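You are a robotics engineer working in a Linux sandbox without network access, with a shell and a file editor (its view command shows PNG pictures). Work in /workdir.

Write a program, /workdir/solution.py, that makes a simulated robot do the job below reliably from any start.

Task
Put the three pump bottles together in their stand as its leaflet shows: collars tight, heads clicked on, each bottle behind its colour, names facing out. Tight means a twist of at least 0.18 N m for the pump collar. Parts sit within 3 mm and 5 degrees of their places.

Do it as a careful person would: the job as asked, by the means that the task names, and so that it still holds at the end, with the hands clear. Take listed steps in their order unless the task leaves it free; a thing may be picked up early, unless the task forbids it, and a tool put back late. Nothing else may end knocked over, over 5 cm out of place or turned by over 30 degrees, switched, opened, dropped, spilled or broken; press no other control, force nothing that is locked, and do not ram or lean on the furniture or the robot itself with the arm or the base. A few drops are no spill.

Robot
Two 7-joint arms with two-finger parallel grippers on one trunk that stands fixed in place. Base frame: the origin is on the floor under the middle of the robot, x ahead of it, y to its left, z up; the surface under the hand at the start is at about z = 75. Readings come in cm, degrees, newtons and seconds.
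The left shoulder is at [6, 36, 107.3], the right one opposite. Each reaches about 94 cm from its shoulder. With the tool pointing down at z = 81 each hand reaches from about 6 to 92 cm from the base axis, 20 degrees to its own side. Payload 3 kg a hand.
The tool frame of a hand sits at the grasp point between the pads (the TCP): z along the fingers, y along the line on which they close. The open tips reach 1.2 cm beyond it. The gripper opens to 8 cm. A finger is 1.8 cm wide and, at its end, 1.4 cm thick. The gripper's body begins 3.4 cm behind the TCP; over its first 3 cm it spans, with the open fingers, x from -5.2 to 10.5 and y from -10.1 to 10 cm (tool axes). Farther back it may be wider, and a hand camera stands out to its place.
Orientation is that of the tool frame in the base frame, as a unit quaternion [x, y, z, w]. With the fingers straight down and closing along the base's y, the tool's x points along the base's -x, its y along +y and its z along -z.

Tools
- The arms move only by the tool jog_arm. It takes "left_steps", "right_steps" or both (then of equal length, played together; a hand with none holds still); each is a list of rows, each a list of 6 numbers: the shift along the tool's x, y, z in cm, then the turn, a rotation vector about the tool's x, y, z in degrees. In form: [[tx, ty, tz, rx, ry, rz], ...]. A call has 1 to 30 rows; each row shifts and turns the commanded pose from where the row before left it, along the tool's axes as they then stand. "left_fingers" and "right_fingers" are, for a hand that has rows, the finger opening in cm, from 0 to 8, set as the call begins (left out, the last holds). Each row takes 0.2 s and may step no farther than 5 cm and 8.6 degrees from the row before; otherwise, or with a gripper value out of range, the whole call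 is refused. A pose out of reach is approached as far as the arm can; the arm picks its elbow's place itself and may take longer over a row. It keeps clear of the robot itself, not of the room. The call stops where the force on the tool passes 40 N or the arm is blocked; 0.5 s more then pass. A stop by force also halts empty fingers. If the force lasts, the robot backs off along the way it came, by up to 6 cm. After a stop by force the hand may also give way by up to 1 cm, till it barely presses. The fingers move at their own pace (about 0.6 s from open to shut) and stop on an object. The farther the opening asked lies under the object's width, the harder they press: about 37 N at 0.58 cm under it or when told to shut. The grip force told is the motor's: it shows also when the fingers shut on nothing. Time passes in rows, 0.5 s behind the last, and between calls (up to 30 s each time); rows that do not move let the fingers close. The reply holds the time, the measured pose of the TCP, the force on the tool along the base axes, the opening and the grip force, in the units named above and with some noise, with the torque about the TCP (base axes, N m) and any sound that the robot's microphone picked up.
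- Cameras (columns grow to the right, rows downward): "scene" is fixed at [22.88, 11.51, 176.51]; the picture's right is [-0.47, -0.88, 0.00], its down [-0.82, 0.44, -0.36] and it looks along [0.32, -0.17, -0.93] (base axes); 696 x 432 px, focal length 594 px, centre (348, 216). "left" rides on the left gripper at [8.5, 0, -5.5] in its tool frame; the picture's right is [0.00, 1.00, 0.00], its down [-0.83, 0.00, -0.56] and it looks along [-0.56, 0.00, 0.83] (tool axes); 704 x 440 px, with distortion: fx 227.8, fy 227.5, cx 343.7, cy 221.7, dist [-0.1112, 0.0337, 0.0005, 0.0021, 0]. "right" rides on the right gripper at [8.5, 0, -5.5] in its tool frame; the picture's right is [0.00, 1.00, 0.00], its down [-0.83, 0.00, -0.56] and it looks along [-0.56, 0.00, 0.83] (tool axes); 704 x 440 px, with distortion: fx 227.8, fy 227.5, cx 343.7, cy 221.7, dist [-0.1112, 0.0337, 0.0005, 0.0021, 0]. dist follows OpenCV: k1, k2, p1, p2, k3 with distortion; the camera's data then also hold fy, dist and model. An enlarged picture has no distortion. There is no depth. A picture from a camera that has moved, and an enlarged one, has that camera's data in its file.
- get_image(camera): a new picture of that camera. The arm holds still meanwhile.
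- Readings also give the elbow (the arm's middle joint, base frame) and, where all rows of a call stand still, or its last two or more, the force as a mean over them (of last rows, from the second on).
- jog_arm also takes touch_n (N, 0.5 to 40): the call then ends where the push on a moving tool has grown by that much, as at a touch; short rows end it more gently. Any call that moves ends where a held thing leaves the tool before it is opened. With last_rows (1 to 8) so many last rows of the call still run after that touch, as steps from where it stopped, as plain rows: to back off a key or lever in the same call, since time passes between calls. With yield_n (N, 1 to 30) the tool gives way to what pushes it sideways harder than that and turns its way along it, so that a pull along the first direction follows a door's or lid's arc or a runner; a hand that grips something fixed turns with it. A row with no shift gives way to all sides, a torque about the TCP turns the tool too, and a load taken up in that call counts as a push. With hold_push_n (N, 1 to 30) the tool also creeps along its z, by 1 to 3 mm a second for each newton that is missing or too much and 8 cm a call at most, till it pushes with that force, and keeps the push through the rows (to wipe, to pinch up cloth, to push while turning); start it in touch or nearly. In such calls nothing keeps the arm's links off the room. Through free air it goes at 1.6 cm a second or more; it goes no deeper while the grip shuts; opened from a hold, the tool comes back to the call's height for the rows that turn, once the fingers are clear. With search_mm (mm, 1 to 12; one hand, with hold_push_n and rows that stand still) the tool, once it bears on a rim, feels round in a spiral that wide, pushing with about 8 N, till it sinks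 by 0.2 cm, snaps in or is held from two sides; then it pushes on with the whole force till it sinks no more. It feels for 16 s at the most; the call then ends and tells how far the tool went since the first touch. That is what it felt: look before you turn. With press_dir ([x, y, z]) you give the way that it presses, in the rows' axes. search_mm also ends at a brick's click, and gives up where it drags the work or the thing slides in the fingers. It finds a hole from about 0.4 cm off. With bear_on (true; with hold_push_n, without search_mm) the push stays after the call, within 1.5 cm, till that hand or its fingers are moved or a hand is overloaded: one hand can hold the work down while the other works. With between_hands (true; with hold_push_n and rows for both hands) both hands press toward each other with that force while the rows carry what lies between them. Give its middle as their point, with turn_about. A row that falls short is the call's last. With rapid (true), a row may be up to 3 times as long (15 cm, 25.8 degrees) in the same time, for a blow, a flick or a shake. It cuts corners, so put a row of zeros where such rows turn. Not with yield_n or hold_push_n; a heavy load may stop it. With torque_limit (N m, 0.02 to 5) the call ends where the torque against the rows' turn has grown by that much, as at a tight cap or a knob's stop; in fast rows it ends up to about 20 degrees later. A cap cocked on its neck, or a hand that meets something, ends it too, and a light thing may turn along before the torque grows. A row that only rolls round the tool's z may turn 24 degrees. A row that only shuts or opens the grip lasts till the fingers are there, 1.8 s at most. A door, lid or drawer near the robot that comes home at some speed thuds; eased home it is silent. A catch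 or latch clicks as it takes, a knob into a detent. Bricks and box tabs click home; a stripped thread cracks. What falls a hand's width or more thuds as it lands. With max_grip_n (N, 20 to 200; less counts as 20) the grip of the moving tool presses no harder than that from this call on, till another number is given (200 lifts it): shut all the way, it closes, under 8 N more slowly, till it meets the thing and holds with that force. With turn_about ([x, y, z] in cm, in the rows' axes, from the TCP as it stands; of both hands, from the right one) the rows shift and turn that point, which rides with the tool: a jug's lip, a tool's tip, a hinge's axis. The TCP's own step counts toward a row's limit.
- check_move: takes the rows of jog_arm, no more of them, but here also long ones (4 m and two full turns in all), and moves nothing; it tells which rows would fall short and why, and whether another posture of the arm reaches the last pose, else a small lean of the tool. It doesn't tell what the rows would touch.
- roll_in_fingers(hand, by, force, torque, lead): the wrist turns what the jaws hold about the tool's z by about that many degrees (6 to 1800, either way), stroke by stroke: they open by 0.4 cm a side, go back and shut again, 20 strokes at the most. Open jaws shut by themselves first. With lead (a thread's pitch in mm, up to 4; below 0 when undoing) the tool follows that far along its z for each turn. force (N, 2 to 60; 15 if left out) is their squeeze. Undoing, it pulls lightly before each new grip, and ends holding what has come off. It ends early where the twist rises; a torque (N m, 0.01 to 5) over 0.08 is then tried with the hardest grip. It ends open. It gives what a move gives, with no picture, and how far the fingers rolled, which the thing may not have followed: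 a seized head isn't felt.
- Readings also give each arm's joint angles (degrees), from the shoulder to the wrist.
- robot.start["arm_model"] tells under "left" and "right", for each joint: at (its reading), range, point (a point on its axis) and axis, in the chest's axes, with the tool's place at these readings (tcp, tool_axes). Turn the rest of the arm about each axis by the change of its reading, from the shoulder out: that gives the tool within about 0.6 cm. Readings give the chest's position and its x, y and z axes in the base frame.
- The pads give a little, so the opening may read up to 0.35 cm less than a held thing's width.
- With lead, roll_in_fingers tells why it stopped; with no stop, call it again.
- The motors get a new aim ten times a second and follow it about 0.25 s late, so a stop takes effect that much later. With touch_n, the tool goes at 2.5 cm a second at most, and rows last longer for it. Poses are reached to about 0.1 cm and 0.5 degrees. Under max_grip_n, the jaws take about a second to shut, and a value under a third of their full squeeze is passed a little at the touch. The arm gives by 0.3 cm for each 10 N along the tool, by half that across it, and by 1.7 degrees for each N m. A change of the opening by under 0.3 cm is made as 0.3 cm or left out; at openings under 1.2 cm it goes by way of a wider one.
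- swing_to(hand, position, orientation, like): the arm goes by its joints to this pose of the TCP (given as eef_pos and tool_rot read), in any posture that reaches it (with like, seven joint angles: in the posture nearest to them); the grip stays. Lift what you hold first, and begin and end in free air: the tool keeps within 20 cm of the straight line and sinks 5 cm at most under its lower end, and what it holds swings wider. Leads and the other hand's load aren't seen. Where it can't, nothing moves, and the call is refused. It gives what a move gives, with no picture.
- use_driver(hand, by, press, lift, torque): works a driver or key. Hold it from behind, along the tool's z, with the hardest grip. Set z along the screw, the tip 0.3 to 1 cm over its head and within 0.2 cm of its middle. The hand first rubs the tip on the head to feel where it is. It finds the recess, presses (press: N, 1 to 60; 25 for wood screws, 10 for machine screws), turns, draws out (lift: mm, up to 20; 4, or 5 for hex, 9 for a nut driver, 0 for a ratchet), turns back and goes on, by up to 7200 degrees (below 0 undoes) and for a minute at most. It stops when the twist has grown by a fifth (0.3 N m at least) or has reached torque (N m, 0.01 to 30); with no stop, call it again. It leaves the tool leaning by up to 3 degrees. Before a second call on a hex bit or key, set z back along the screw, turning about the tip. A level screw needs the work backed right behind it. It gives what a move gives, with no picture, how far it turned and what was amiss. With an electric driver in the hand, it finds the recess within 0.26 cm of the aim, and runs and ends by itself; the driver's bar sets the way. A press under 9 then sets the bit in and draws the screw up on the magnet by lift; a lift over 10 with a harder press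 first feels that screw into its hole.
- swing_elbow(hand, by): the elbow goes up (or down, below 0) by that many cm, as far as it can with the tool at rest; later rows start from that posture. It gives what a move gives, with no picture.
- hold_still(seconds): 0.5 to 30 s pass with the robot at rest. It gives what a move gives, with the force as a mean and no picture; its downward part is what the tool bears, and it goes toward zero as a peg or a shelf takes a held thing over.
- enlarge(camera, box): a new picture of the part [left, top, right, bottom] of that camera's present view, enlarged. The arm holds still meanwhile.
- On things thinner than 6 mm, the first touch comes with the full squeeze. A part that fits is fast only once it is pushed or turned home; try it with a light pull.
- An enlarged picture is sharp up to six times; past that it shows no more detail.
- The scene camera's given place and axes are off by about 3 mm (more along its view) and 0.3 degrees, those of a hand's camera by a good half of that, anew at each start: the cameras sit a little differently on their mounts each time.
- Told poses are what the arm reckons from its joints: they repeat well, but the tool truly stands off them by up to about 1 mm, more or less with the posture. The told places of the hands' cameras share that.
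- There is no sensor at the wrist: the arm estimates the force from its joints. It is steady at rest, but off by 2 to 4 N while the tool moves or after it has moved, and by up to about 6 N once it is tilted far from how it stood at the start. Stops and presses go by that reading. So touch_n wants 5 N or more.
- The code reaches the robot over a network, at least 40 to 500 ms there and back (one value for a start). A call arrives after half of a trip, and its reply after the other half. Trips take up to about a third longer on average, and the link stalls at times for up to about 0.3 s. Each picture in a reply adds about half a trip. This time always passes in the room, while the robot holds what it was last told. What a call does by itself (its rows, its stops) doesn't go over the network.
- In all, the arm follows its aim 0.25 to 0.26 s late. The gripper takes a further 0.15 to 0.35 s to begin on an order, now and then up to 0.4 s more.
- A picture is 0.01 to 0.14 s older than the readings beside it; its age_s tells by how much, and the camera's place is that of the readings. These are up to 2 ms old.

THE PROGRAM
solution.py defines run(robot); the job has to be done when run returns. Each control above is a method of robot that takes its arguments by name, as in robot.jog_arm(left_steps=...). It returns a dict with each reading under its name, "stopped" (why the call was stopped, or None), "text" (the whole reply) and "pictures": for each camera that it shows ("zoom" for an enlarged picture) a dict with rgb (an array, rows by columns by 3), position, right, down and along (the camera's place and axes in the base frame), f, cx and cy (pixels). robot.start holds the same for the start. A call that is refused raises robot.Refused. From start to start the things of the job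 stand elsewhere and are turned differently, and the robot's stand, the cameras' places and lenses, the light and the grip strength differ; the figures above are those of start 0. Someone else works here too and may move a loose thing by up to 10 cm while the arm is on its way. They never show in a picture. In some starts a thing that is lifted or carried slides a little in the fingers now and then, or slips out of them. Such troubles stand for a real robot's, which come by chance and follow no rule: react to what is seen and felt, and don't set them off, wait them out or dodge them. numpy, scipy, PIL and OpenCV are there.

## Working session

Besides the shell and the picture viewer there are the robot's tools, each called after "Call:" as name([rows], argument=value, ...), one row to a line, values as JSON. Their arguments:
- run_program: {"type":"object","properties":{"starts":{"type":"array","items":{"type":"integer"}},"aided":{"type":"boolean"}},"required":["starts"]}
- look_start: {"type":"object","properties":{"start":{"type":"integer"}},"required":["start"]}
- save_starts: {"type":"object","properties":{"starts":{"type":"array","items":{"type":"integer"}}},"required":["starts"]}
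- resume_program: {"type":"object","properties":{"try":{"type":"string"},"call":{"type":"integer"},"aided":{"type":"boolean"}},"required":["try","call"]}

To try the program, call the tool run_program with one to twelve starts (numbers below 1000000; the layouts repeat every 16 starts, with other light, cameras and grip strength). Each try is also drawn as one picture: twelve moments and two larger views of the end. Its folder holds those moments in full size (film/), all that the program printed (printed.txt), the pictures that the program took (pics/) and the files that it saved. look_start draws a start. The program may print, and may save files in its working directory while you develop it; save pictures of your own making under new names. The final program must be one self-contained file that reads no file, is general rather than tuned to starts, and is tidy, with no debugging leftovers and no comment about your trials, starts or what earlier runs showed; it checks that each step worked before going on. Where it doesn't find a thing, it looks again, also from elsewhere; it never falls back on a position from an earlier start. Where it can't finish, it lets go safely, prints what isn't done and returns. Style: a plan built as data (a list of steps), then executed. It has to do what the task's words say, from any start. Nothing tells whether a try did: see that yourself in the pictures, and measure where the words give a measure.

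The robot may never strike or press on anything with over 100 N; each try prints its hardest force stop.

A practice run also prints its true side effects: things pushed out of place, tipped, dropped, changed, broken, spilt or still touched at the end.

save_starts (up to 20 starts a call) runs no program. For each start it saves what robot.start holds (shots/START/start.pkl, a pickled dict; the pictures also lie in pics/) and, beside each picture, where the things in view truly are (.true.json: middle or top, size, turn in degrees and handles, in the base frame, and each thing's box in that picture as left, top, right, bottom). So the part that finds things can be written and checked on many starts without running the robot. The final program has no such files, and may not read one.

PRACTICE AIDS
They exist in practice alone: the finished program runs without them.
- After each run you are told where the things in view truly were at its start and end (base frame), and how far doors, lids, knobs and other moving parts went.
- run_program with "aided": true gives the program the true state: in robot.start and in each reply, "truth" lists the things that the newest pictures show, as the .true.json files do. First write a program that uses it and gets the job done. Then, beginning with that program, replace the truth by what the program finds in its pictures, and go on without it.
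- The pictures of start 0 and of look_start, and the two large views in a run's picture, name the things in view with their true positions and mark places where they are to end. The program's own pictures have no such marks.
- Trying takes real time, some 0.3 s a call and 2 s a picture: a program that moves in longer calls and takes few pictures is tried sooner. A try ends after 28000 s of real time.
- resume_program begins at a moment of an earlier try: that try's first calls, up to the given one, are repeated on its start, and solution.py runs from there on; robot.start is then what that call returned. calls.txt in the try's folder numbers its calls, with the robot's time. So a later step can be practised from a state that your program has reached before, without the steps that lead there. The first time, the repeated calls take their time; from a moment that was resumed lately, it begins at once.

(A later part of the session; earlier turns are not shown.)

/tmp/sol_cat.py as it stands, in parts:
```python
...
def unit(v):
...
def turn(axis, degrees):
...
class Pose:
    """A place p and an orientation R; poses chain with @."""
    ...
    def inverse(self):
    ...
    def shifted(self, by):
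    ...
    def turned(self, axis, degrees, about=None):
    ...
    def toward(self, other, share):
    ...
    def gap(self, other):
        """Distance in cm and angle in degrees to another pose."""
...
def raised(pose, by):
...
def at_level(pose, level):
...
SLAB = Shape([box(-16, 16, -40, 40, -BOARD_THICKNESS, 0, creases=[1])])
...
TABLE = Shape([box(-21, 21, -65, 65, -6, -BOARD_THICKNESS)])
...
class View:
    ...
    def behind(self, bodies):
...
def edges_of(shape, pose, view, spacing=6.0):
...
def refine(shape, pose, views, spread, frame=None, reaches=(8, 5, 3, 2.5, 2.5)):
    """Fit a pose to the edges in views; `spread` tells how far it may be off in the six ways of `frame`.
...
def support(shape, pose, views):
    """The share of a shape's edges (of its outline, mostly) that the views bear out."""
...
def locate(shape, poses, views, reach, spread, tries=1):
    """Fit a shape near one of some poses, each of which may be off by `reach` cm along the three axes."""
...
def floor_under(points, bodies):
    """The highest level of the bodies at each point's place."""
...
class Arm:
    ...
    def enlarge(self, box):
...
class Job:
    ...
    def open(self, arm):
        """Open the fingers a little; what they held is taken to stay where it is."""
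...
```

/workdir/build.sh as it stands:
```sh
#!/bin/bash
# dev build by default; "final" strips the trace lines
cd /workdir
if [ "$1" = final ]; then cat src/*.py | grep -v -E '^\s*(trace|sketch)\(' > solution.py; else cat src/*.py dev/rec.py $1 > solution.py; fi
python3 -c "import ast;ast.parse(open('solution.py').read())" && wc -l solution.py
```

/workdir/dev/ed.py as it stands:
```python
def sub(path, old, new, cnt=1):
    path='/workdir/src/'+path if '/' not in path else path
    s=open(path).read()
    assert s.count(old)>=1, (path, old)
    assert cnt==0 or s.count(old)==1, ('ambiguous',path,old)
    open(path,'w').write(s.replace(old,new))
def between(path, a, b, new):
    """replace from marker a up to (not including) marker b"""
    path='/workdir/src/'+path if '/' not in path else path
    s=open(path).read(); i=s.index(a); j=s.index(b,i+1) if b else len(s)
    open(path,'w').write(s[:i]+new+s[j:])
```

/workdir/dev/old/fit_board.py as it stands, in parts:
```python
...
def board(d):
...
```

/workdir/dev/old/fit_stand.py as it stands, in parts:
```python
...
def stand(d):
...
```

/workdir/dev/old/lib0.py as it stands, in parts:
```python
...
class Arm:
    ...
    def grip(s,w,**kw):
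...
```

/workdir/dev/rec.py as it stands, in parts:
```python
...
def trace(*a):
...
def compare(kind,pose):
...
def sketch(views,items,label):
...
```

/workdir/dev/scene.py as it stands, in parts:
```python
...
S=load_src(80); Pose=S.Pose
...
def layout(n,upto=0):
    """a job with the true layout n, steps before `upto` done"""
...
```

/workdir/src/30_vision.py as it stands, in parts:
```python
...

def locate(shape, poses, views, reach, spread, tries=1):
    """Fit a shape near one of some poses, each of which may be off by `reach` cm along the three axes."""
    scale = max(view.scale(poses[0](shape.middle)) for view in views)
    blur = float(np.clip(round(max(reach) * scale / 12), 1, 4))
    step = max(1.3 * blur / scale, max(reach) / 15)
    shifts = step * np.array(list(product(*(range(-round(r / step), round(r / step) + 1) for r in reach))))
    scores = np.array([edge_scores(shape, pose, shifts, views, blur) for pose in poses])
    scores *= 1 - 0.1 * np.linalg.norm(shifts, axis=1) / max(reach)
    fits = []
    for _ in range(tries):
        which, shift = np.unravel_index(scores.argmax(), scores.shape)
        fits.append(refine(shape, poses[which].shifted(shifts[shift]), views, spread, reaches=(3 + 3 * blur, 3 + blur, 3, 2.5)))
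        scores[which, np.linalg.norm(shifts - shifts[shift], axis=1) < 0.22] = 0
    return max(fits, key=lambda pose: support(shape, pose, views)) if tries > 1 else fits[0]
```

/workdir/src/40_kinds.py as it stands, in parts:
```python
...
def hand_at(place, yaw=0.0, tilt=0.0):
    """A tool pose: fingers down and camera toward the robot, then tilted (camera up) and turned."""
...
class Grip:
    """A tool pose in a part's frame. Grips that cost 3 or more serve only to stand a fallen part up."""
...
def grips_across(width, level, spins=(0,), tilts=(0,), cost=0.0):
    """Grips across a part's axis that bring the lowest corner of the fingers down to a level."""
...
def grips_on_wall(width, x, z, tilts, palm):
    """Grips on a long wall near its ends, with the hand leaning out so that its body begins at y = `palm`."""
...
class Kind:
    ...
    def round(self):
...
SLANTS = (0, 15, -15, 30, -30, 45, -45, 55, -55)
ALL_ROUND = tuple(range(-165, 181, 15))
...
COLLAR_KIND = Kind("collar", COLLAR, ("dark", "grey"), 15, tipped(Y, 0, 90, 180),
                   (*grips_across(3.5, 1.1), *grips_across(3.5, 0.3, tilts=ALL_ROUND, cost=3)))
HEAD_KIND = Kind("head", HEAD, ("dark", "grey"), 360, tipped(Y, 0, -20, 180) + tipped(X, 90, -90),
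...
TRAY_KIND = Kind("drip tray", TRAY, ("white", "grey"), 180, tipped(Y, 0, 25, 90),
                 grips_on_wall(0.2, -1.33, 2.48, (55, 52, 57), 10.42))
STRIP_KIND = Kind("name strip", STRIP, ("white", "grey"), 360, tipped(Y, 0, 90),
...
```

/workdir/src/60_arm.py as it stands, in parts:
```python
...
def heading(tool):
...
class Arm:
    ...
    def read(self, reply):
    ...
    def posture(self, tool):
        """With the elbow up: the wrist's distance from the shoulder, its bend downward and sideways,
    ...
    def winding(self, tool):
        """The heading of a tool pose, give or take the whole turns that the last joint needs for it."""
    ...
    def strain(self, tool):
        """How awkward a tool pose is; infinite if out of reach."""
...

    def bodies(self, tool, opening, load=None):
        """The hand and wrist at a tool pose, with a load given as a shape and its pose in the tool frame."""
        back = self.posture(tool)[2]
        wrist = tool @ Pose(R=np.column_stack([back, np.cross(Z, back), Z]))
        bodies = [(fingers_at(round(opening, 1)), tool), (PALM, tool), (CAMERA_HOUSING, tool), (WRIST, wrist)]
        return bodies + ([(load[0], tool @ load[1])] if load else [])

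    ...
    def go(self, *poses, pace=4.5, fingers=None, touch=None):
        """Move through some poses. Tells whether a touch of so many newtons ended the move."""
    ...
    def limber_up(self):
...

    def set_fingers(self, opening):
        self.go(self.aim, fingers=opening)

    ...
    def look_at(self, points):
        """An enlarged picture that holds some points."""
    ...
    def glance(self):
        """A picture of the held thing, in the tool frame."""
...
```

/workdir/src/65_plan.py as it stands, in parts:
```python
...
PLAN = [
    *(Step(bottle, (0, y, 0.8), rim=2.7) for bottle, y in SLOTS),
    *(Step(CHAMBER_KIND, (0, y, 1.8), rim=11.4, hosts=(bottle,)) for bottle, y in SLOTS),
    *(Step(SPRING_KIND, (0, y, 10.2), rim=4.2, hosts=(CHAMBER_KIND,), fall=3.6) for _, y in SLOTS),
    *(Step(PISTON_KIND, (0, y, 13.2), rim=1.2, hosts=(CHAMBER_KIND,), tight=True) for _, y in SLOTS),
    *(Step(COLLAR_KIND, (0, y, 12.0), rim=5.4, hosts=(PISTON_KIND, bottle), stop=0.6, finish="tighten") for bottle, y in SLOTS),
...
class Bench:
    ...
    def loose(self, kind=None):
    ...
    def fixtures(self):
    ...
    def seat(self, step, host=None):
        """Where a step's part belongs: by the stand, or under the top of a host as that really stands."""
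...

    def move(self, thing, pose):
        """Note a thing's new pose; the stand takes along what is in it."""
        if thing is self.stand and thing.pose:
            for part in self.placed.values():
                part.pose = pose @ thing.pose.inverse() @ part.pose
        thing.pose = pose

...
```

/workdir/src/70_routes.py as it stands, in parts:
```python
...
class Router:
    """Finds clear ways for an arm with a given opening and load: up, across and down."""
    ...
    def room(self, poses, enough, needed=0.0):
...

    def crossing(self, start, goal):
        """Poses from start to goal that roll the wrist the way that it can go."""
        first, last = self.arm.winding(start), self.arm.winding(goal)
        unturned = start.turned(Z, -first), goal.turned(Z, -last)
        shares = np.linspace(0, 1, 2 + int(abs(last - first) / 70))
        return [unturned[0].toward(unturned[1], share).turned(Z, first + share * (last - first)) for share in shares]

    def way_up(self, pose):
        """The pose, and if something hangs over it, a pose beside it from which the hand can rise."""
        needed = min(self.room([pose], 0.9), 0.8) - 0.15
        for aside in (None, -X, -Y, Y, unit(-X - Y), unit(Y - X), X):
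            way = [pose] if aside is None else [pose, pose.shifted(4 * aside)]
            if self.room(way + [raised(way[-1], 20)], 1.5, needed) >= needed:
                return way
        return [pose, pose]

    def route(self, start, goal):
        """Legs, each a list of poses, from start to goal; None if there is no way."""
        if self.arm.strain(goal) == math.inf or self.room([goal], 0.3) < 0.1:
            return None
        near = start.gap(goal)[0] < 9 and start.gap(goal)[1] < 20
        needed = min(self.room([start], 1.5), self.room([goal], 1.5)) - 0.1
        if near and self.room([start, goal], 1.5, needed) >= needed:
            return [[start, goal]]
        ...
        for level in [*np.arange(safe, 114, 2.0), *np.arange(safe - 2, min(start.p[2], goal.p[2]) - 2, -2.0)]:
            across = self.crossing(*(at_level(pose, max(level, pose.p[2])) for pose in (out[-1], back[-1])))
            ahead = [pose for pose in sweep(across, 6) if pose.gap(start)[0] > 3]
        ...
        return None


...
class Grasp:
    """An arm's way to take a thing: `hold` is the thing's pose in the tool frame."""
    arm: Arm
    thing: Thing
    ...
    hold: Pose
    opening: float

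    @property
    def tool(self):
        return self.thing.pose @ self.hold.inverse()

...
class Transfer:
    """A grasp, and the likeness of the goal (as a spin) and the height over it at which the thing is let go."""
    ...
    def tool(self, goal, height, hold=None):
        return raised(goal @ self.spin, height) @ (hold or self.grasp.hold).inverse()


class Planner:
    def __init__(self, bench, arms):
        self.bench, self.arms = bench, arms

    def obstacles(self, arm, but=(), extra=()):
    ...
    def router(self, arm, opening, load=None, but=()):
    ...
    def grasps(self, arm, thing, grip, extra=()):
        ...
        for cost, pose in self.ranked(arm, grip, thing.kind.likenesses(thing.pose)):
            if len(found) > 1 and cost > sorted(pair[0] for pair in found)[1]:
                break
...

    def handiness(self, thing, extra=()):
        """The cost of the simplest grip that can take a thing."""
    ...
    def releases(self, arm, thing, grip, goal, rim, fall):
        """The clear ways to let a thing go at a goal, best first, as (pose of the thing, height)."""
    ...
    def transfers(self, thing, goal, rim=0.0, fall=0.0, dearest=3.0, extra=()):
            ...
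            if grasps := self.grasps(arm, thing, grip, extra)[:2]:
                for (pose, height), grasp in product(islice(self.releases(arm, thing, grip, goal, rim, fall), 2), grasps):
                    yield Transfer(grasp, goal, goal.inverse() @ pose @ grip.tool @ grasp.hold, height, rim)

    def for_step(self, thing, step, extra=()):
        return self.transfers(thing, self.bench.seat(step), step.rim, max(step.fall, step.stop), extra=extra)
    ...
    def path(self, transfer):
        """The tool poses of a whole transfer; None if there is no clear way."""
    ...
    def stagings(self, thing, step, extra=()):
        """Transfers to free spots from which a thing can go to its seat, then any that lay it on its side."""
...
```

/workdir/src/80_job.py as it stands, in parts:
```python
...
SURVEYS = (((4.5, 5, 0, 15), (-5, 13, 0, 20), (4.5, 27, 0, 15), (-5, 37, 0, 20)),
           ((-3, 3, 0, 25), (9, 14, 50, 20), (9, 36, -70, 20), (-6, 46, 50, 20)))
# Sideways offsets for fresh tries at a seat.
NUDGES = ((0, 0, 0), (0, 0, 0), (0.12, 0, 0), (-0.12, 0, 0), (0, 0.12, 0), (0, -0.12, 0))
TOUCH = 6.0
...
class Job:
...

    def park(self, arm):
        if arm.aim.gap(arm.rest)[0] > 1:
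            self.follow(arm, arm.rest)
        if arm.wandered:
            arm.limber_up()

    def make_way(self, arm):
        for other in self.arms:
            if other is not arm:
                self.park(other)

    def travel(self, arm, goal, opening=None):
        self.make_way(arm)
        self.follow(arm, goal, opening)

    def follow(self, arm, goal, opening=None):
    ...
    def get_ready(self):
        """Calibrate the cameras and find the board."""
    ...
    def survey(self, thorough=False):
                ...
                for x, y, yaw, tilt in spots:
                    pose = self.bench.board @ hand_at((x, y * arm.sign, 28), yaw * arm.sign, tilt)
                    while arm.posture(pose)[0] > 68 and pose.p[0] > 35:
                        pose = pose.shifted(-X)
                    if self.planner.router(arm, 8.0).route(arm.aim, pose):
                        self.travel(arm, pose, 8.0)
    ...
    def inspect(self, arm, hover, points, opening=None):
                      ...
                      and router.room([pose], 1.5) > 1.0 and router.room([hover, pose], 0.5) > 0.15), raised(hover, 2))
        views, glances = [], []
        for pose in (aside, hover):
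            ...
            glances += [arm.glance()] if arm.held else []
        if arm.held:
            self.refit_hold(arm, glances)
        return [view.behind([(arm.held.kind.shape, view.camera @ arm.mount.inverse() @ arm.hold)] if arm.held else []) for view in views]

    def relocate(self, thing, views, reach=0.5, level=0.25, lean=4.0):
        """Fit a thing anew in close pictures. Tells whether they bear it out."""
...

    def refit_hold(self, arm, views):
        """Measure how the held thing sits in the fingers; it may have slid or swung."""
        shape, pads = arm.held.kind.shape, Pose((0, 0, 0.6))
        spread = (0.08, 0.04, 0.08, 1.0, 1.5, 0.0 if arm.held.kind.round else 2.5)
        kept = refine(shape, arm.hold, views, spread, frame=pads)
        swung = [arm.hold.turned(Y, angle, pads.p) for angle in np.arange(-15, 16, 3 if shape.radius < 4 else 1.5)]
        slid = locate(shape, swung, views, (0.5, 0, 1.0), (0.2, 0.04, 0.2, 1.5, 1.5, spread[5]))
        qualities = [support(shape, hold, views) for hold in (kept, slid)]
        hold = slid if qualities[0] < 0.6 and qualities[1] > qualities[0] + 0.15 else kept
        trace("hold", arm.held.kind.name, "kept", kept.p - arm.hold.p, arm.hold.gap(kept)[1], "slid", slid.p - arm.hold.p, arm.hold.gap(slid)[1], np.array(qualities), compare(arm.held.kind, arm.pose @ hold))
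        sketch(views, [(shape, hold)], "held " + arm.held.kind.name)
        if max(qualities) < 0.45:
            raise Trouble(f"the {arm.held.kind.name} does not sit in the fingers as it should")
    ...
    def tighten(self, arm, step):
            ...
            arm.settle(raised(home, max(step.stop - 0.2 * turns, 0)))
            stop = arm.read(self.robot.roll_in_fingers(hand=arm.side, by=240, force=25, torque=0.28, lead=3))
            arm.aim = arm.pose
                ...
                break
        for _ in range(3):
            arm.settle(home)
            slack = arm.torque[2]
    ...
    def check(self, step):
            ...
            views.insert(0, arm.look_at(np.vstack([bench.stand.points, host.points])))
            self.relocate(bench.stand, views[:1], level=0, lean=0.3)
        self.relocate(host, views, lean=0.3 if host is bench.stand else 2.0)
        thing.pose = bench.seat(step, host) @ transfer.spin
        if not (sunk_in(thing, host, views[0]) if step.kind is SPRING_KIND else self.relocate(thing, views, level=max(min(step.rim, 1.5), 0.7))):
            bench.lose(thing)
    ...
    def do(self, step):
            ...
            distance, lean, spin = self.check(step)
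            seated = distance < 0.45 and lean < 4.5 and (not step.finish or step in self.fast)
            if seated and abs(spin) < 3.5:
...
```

```bash
cd /workdir; cat > /tmp/e.py <<'E'
from ed import *
# --- arm
sub('60_arm.py','''    def bodies(self, tool, opening, load=None):''','''    def within_reach(self, tool):
        """The tool pose, drawn toward the shoulder if it is too far off."""
        for _ in range(3):
            tool = tool.shifted(max(self.posture(tool)[0] - 68, 0) * unit((self.shoulder - tool.p) * (1, 1, 0)))
        return tool

    def crossing(self, start, goal):
        """Poses from start to goal that roll the wrist the way that it can go."""
        first, last = self.winding(start), self.winding(goal)
        unturned = start.turned(Z, -first), goal.turned(Z, -last)
        shares = np.linspace(0, 1, 2 + int(abs(last - first) / 35))[1:-1]
        between = [unturned[0].toward(unturned[1], share).turned(Z, first + share * (last - first)) for share in shares]
        return [start, *map(self.within_reach, between), goal]

    def bodies(self, tool, opening, load=None):''')
between('70_routes.py','    def crossing(self, start, goal):','    def way_up','')
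sub('70_routes.py','across = self.crossing(','across = self.arm.crossing(')
sub('60_arm.py','''    def set_fingers(self, opening):''','''    def screw(self, degrees):
        """Turn what stands between the fingers down its thread, and bring the hand back. Tells whether it met a stop."""
        before = self.joints[6]
        stop = self.read(self.robot.roll_in_fingers(hand=self.side, by=degrees, force=25, torque=0.28, lead=3))
        self.aim, back = self.pose, self.sign * (before - self.joints[6])
        trace("rolled", stop, self.pose.p, heading(self.pose), back, self.text[-120:].replace("\\n", " | "))
        self.go(*(self.pose.turned(Z, share * back) for share in (1 / 3, 2 / 3, 1)))
        return bool(stop)

    def set_fingers(self, opening):''')
between('80_job.py','            stop = arm.read(self.robot.roll_in_fingers','                break\n        for _ in range(3):','''            if arm.screw(240):
''')
between('80_job.py','                    pose = self.bench.board @ hand_at((x, y * arm.sign, 28)','                    if self.planner.router(arm, 8.0)','''                    pose = arm.within_reach(self.bench.board @ hand_at((x, y * arm.sign, 28), yaw * arm.sign, tilt))
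''')
# --- least rotation
between('70_routes.py','                for (pose, height), grasp in product(','    def for_step','''                releases = islice(self.releases(arm, thing, grip, goal, rim, fall), 2)
                ways = [Transfer(grasp, goal, goal.inverse() @ pose @ grip.tool @ grasp.hold, height, rim)
                        for (pose, height), grasp in product(releases, grasps)]
                yield from sorted(ways, key=lambda way: way.effort)

''')
sub('70_routes.py','''    opening: float

    @property
    def tool(self):''','''    opening: float
    cost: float = 0.0

    @property
    def tool(self):''')
sub('70_routes.py','''        return raised(goal @ self.spin, height) @ (hold or self.grasp.hold).inverse()
''','''        return raised(goal @ self.spin, height) @ (hold or self.grasp.hold).inverse()

    @property
    def effort(self):
        arm, tool = self.grasp.arm, self.tool(self.goal, self.height)
        return self.grasp.cost + arm.strain(tool) + abs(arm.winding(tool) - arm.winding(self.grasp.tool)) / 200
''')
between('70_routes.py','            if len(found) > 1 and cost >','    def handiness','''            if len(found) > 1 and cost > sorted(grasp.cost for grasp in found)[1]:
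                break
            for slack in (1.6, 1.0):
                grasp = Grasp(arm, thing, grip, (pose @ grip.tool).inverse() @ thing.pose, min(grip.width + slack, 8.0))
                way = [grasp.tool, grasp.hover]
                if Router(arm, obstacles, grasp.opening).room(way, 0.3, 0.08) >= 0.08:
                    grasp.cost = cost + 1.6 - slack + 3 * (1 - Router(arm, others, grasp.opening).room(way, 1.0))
                    found.append(grasp)
                    break
        return sorted(found, key=lambda grasp: grasp.cost)

''')
# --- level prior
sub('65_plan.py','''    def move(self, thing, pose):''','''    def level(self, thing):
        """The level of a thing's foot, if it is in its seat or stands on something flat; else None."""
        for step, other in self.placed.items():
            if other is thing:
                return self.board.p[2] + step.seat[2]
        floors = [(SLAB, self.board), (TABLE, self.board)] + ([] if thing is self.stand else [self.stand.body])
        level = floor_under(thing.pose.p[None], floors)[0]
        return level if thing.pose.lean < 10 and abs(thing.pose.p[2] - level) < 0.7 else None

    def move(self, thing, pose):''')
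between('80_job.py','    def relocate(self','    def refit_hold','''    def relocate(self, thing, views, reach=0.5, lean=4.0, play=0.0):
        """Fit a thing anew in close pictures; with `play` its level is measured too. Tells whether they bear it out."""
        shape, spin = thing.kind.shape, 0 if thing.kind.round else 3
        views = [view.behind(self.bench.bodies([thing]) + self.bench.fixtures()) for view in views]
        views = [view for view in views if len(edges_of(shape, thing.pose, view).local) > 12]
        level = self.bench.level(thing)
        starts = [(thing.pose, play or 0.3)] if play or level is None else [(at_level(thing.pose, level), 0), (thing.pose, 0.3)]
        for start, play in starts if views else []:
            give = 0.3 if play else 0.04
            pose = locate(shape, [start], views, (reach, reach, play), (0.3, 0.3, give, lean, lean, spin), tries=4)
            if pose.lean < 5:
                pose = refine(shape, Pose(pose.p, turn(Z, pose.yaw)), views, (0.2, 0.2, give, 0.7, 0.7, spin), reaches=(5, 3, 2.5))
            quality = support(shape, pose, views[-1:]), support(shape, pose, views)
            trace("relocated", thing.kind.name, pose, "moved", pose.p - thing.pose.p, np.array(quality), compare(thing.kind, pose))
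            sketch(views, [(shape, pose)], thing.kind.name)
            if min(quality) > 0.5:
                self.bench.move(thing, pose)
                return True
        return False

''')
sub('80_job.py','self.relocate(bench.stand, views[:1], level=0, lean=0.3)','self.relocate(bench.stand, views[:1], lean=0.3)')
sub('80_job.py','self.relocate(thing, views, level=max(min(step.rim, 1.5), 0.7))','self.relocate(thing, views, play=np.clip(step.rim, 0.7, 1.5))')
sub('80_job.py','seated = distance < 0.45','seated = distance < 0.3')
sub('80_job.py','((0, 0, 0), (0, 0, 0), (0.12, 0, 0), (-0.12, 0, 0), (0, 0.12, 0), (0, -0.12, 0))','((0, 0, 0), (0, 0, 0), (0.18, 0, 0), (-0.18, 0, 0), (0, 0.15, 0), (0, -0.15, 0))')
# --- inspect
between('80_job.py','        views, glances = [], []','        if arm.held:\n            self.refit_hold(arm, glances)','''        if not router.route(arm.aim, aside):
            self.travel(arm, hover, opening)
        views, glances = [], []
        for pose in (aside, hover):
            self.travel(arm, pose, opening)
            arm.go(pose)
            views.append(arm.look_at(points))
            glances += [arm.glance()] if arm.held else []
''')
# --- park
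between('80_job.py','    def park(self, arm):','    def make_way','''    def park(self, arm):
        if arm.aim.gap(arm.rest)[0] > 1:
            try:
                self.follow(arm, arm.rest)
            except Trouble:
                with suppress(Trouble):
                    arm.go(arm.within_reach(at_level(arm.pose, arm.rest.p[2])), pace=0.5, touch=2 * TOUCH)
                if arm.pose.p[2] < self.bench.board.p[2] + 25:
                    raise
                arm.limber_up()
        if arm.wandered:
            arm.limber_up()

''')
# --- grips
sub('40_kinds.py','''(*grips_across(3.5, 1.1), *grips_across(3.5, 0.3, tilts=ALL_ROUND, cost=3)))''','''(*grips_across(3.5, 1.1), *grips_across(3.5, 0.3, tilts=ALL_ROUND, cost=3),
                    *grips_across(2.64, 1.85, tilts=SLANTS, cost=3.5)))''')
sub('40_kinds.py','''grips_on_wall(0.2, -1.33, 2.48, (55, 52, 57), 10.42))''','''(*grips_on_wall(0.2, -1.33, 2.48, (55, 52, 57), 10.42), Grip(hand_at((0, 0, 1.7), 90), 2.8, 3),
                  *(Grip(grip.tool.shifted(9.44 * Y), 0.2, grip.cost) for grip in grips_across(0.2, 0.7, (0, 180), SLANTS[:5], cost=3.5))))''')
E
./py /tmp/e.py; cat > /tmp/t1.py <<'E'
from scene import *
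import time
for n in range(16):
    j=layout(n,18); out=[]
    for k in (18,19):
        step=S.PLAN[k]; th=j.bench.loose(step.kind)[0]
        t=time.time(); got=None
        for name,it in (('',j.planner.for_step(th,step)),('STAGE',j.planner.stagings(th,step))):
          for i,tr in enumerate(S.islice(it,30)):
            p=j.planner.path(tr)
            if p: got=name+'#%d %s c%.1f o%.1f h%.1f s%.1f/%.1f hd%.0f/%.0f'%(i,tr.grasp.arm.side,tr.grasp.grip.cost,tr.grasp.opening,tr.height,tr.grasp.arm.strain(tr.grasp.tool),tr.grasp.arm.strain(p[-1]),S.heading(tr.grasp.tool),S.heading(p[-1])); break
          if got: break
        out.append(f'{th.pose.p[:2].round()} y{th.pose.yaw:.0f} l{th.pose.lean:.0f} {got} {time.time()-t:.1f}s')
        th.pose=j.bench.seat(step); j.bench.placed[step]=th
    print(n,j.bench.stand.pose.p[:2].round(),out[0])
E
./py /tmp/t1.py
```

```text
0 [64. -9.] [ 46. -10.] y36 l0 #0 right c0.0 o1.8 h0.0 s0.5/0.4 hd126/-90 0.3s
1 [74. -9.] [54. -6.] y30 l0 #0 right c0.0 o1.8 h0.0 s0.5/0.4 hd120/-90 0.2s
2 [59. -4.] [42. -1.] y-172 l0 #0 right c0.0 o1.8 h0.0 s0.7/0.4 hd-82/-90 0.1s
3 [64. -4.] [44. -6.] y40 l0 #0 right c0.0 o1.8 h0.0 s0.6/0.4 hd130/-90 0.2s
4 [ 74. -14.] [ 50. -19.] y-1 l0 #0 right c0.0 o1.8 h0.0 s0.4/0.4 hd-91/-90 0.1s
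5 [59.  1.] [35. -3.] y-5 l0 #0 left c0.0 o1.8 h0.0 s0.6/1.4 hd-95/-90 0.1s
6 [74.  1.] [56.  1.] y0 l0 #0 right c0.0 o1.8 h0.0 s0.7/0.5 hd-90/-90 0.1s
7 [59.  1.] [39. -0.] y-14 l0 #0 left c0.0 o1.8 h0.0 s0.6/1.4 hd-104/-90 0.2s
8 [69. -9.] [ 56. -13.] y4 l0 #0 right c0.0 o1.8 h0.0 s0.4/0.4 hd-86/-90 0.0s
9 [ 64. -14.] [ 44. -18.] y-157 l0 #0 right c0.0 o1.8 h0.0 s0.5/0.4 hd113/-90 0.2s
10 [54. -4.] [36. -4.] y0 l0 #0 right c0.0 o1.8 h0.0 s1.8/0.5 hd-90/90 0.2s
11 [54.  1.] [39.  3.] y-170 l0 #0 left c0.0 o1.8 h0.0 s0.4/0.9 hd-80/-90 0.2s
12 [59. -4.] [39. -8.] y167 l0 #0 right c0.0 o1.8 h0.0 s0.3/0.4 hd77/-90 0.3s
13 [59. -4.] [41. -7.] y-28 l0 #0 left c0.0 o1.8 h0.0 s0.7/1.1 hd-118/90 0.2s
14 [64.  1.] [40.  1.] y9 l0 #0 right c0.0 o1.8 h0.0 s1.0/0.4 hd-81/-90 0.2s
15 [59. -4.] [33. -7.] y3 l26 STAGE#0 left c4.0 o1.8 h0.0 s1.0/0.0 hd-177/0 0.3s
```

```bash
cd /workdir; cat > dev/holds.py <<'E'
import re,glob,sys,collections,numpy as np
np.set_printoptions(precision=2,suppress=True,linewidth=200)
R=collections.defaultdict(list)
for f in sorted(glob.glob(f'/workdir/runs/{sys.argv[1]}*/log.txt')):
    for l in open(f):
        m=re.search(r'\] hold (.*?) kept.*vs truth \[(.*?)\]',l)
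        if m:
            e=np.array(m[2].split(),float); R[m[1].split()[-1]].append(e)
            if np.abs(e[:2]).max()>0.17 or abs(e[2])>0.25: print(f.split('/')[-2][-7:],l.strip()[:190])
for k,v in R.items(): v=np.array(v); print(k,len(v),'mean',v.mean(0),'sd',v.std(0))
E
python3 dev/holds.py 022; python3 dev/slides.py 022_start{32,33,34,36,37,39,40,42} | cut -c1-200 | head -30
```

```text
start39 [285 p66 351s] hold spring kept [-0.04  0.01 -0.05] 0.50 slid [ 0.12  0.01 -0.22] 2.36 [0.96 0.96] [vs truth [ 0.16  0.05 -0.28] yaw 17 tilt 1]
start39 [300 p70 364s] hold spring kept [ 0.04 -0.   -0.  ] 0.59 slid [-0.08 -0.    0.13] 2.22 [0.96 0.96] [vs truth [ 0.14  0.   -0.28] yaw 17 tilt 1]
start39 [313 p74 376s] hold spring kept [ 0.02 -0.   -0.01] 0.24 slid [ 0.05 -0.   -0.04] 0.22 [0.95 0.95] [vs truth [ 0.12  0.02 -0.28] yaw 17 tilt 0]
start42 [419 p89 615s] hold spring kept [ 0.02 -0.04 -0.01] 1.13 slid [ 0.03 -0.04 -0.02] 1.07 [0.94 0.95] [vs truth [ 0.24 -0.06 -0.34] yaw 30 tilt 1]
start42 [435 p93 634s] hold spring kept [ 0.01  0.   -0.  ] 0.12 slid [ 0.09  0.01 -0.1 ] 1.18 [0.96 0.95] [vs truth [ 0.2  -0.05 -0.38] yaw 30 tilt 2]
start42 [451 p97 654s] hold spring kept [ 0.01  0.01 -0.  ] 0.11 slid [ 0.11  0.01 -0.11] 1.29 [0.97 0.97] [vs truth [ 0.24 -0.01 -0.33] yaw 30 tilt 1]
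start42 [467 p101 674s] hold spring kept [ 0.02  0.   -0.01] 0.39 slid [ 0.01 -0.    0.  ] 0.40 [0.97 0.97] [vs truth [ 0.22 -0.04 -0.36] yaw 30 tilt 1]
start42 [479 p105 688s] hold spring kept [ 0.04  0.   -0.01] 0.64 slid [ 0.06  0.01 -0.03] 0.34 [0.96 0.94] [vs truth [ 0.18  0.   -0.32] yaw 29 tilt 1]
start42 [492 p109 703s] hold spring kept [ 0.02  0.   -0.  ] 0.37 slid [ 0.13  0.   -0.12] 1.09 [0.99 0.98] [vs truth [ 0.18  0.02 -0.27] yaw 29 tilt 1]
start42 [503 p110 721s] hold spring kept [ 0.05 -0.01  0.02] 0.53 slid [ 0.14 -0.01 -0.07] 0.26 [0.99 1.  ] [vs truth [ 0.16  0.04 -0.33] yaw 30 tilt 2]
start42 [550 p124 788s] hold spring kept [-0.01 -0.03 -0.02] 0.83 slid [-0.08 -0.03  0.05] 1.10 [0.92 0.94] [vs truth [ 0.14 -0.04 -0.31] yaw 22 tilt 1]
bottle 27 mean [ 0.    0.02 -0.06] sd [0.04 0.04 0.04]
chamber 22 mean [-0.03  0.   -0.05] sd [0.04 0.06 0.03]
spring 30 mean [ 0.08 -0.   -0.18] sd [0.09 0.05 0.12]
piston 19 mean [-0.05  0.   -0.03] sd [0.03 0.04 0.06]
collar 6 mean [ 0.04 -0.01 -0.13] sd [0.05 0.05 0.04]
head 4 mean [-0.06  0.   -0.02] sd [0.04 0.02 0.05]
== 022_start32
44 jog_arm left refill bottle d [ 0.   -0.04  0.1 ] dyaw 5 dtilt 0 w 2.64 rows 3   [69.59 -1.57 96.46]
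468 jog_arm right pump piston d [0.   0.02 0.26] dyaw -3 dtilt 0 w 0.72 rows 3   [63.45 -8.89 94.38]
== 022_start33
== 022_start34
250 jog_arm right pump chamber d [-0.04 -0.05 -0.02] dyaw 21 dtilt 1 w 1.83 rows 10   [ 64.49 -11.51 106.9 ]
== 022_start36
== 022_start37
== 022_start39
84 jog_arm left refill bottle d [0.   0.02 0.05] dyaw 4 dtilt 1 w 2.67 rows 3   [64.62  0.83 96.36]
== 022_start40
== 022_start42
72 jog_arm left refill bottle d [0.02 0.1  0.16] dyaw 5 dtilt 0 w 2.65 rows 3   [59.76  3.35 96.45]
541 jog_arm right pump spring d [0.07 0.1  0.04] dyaw 7 dtilt 1 w 1.13 rows 3   [30.23 -2.66 81.52]
634 jog_arm right pump piston d [-0.01  0.03  0.19] dyaw -4 dtilt 0 w 0.71 rows 10   [59.83 -4.41 98.83]
```

```bash
cd /workdir; cat > /tmp/e.py <<'E'
from ed import *
between('80_job.py','    def refit_hold(self','        trace("hold"','''    def refit_hold(self, arm, views):
        """Measure how the held thing sits in the fingers; it may have slid, twisted or swung."""
        shape, spin = arm.held.kind.shape, 0 if arm.held.kind.round else 2.5
        level = unit(np.cross(Y, arm.pose.R[2]))
        pads = Pose((0, 0, 0.6), np.column_stack([level, Y, np.cross(level, Y)]))
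        kept = refine(shape, arm.hold, views, (0.07, 0.04, 0.11, 1.0, 1.5, spin), frame=pads)
        moved = [arm.hold.turned(Y, angle, pads.p) for angle in np.arange(-15, 16, 3 if shape.radius < 4 else 1.5)]
        moved += [arm.hold.turned(pads.R[:, 2], angle, pads.p) for angle in range(-33, 34, 3) if spin]
        slid = locate(shape, moved, views, (0.3, 0, 1.0), (0.15, 0.04, 0.15, 1.5, 1.5, spin), axes=pads.R)
        qualities = [support(shape, hold, views) for hold in (kept, slid)]
        hold = slid if qualities[1] > qualities[0] + 0.12 else kept
''')
sub('30_vision.py','def locate(shape, poses, views, reach, spread, tries=1):','def locate(shape, poses, views, reach, spread, tries=1, axes=np.eye(3)):')
sub('30_vision.py','for r in reach))))\n','for r in reach)))) @ axes.T\n')
E
./py /tmp/e.py; cat > dev/x_survey.py <<'E'

def _run(robot):
    job = Job(robot); job.get_ready()
    for spots in SURVEYS:
        for arm in sorted(job.arms, key=lambda arm: -arm.aim.gap(arm.rest)[0]):
            for x, y, yaw, tilt in spots:
                pose = arm.within_reach(job.bench.board @ hand_at((x, y * arm.sign, 28), yaw * arm.sign, tilt))
                job.travel(arm, pose, 8.0); arm.enlarge((88, 0, 600, 320))
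E
./build.sh dev/x_survey.py
```

```text
1958 solution.py
```

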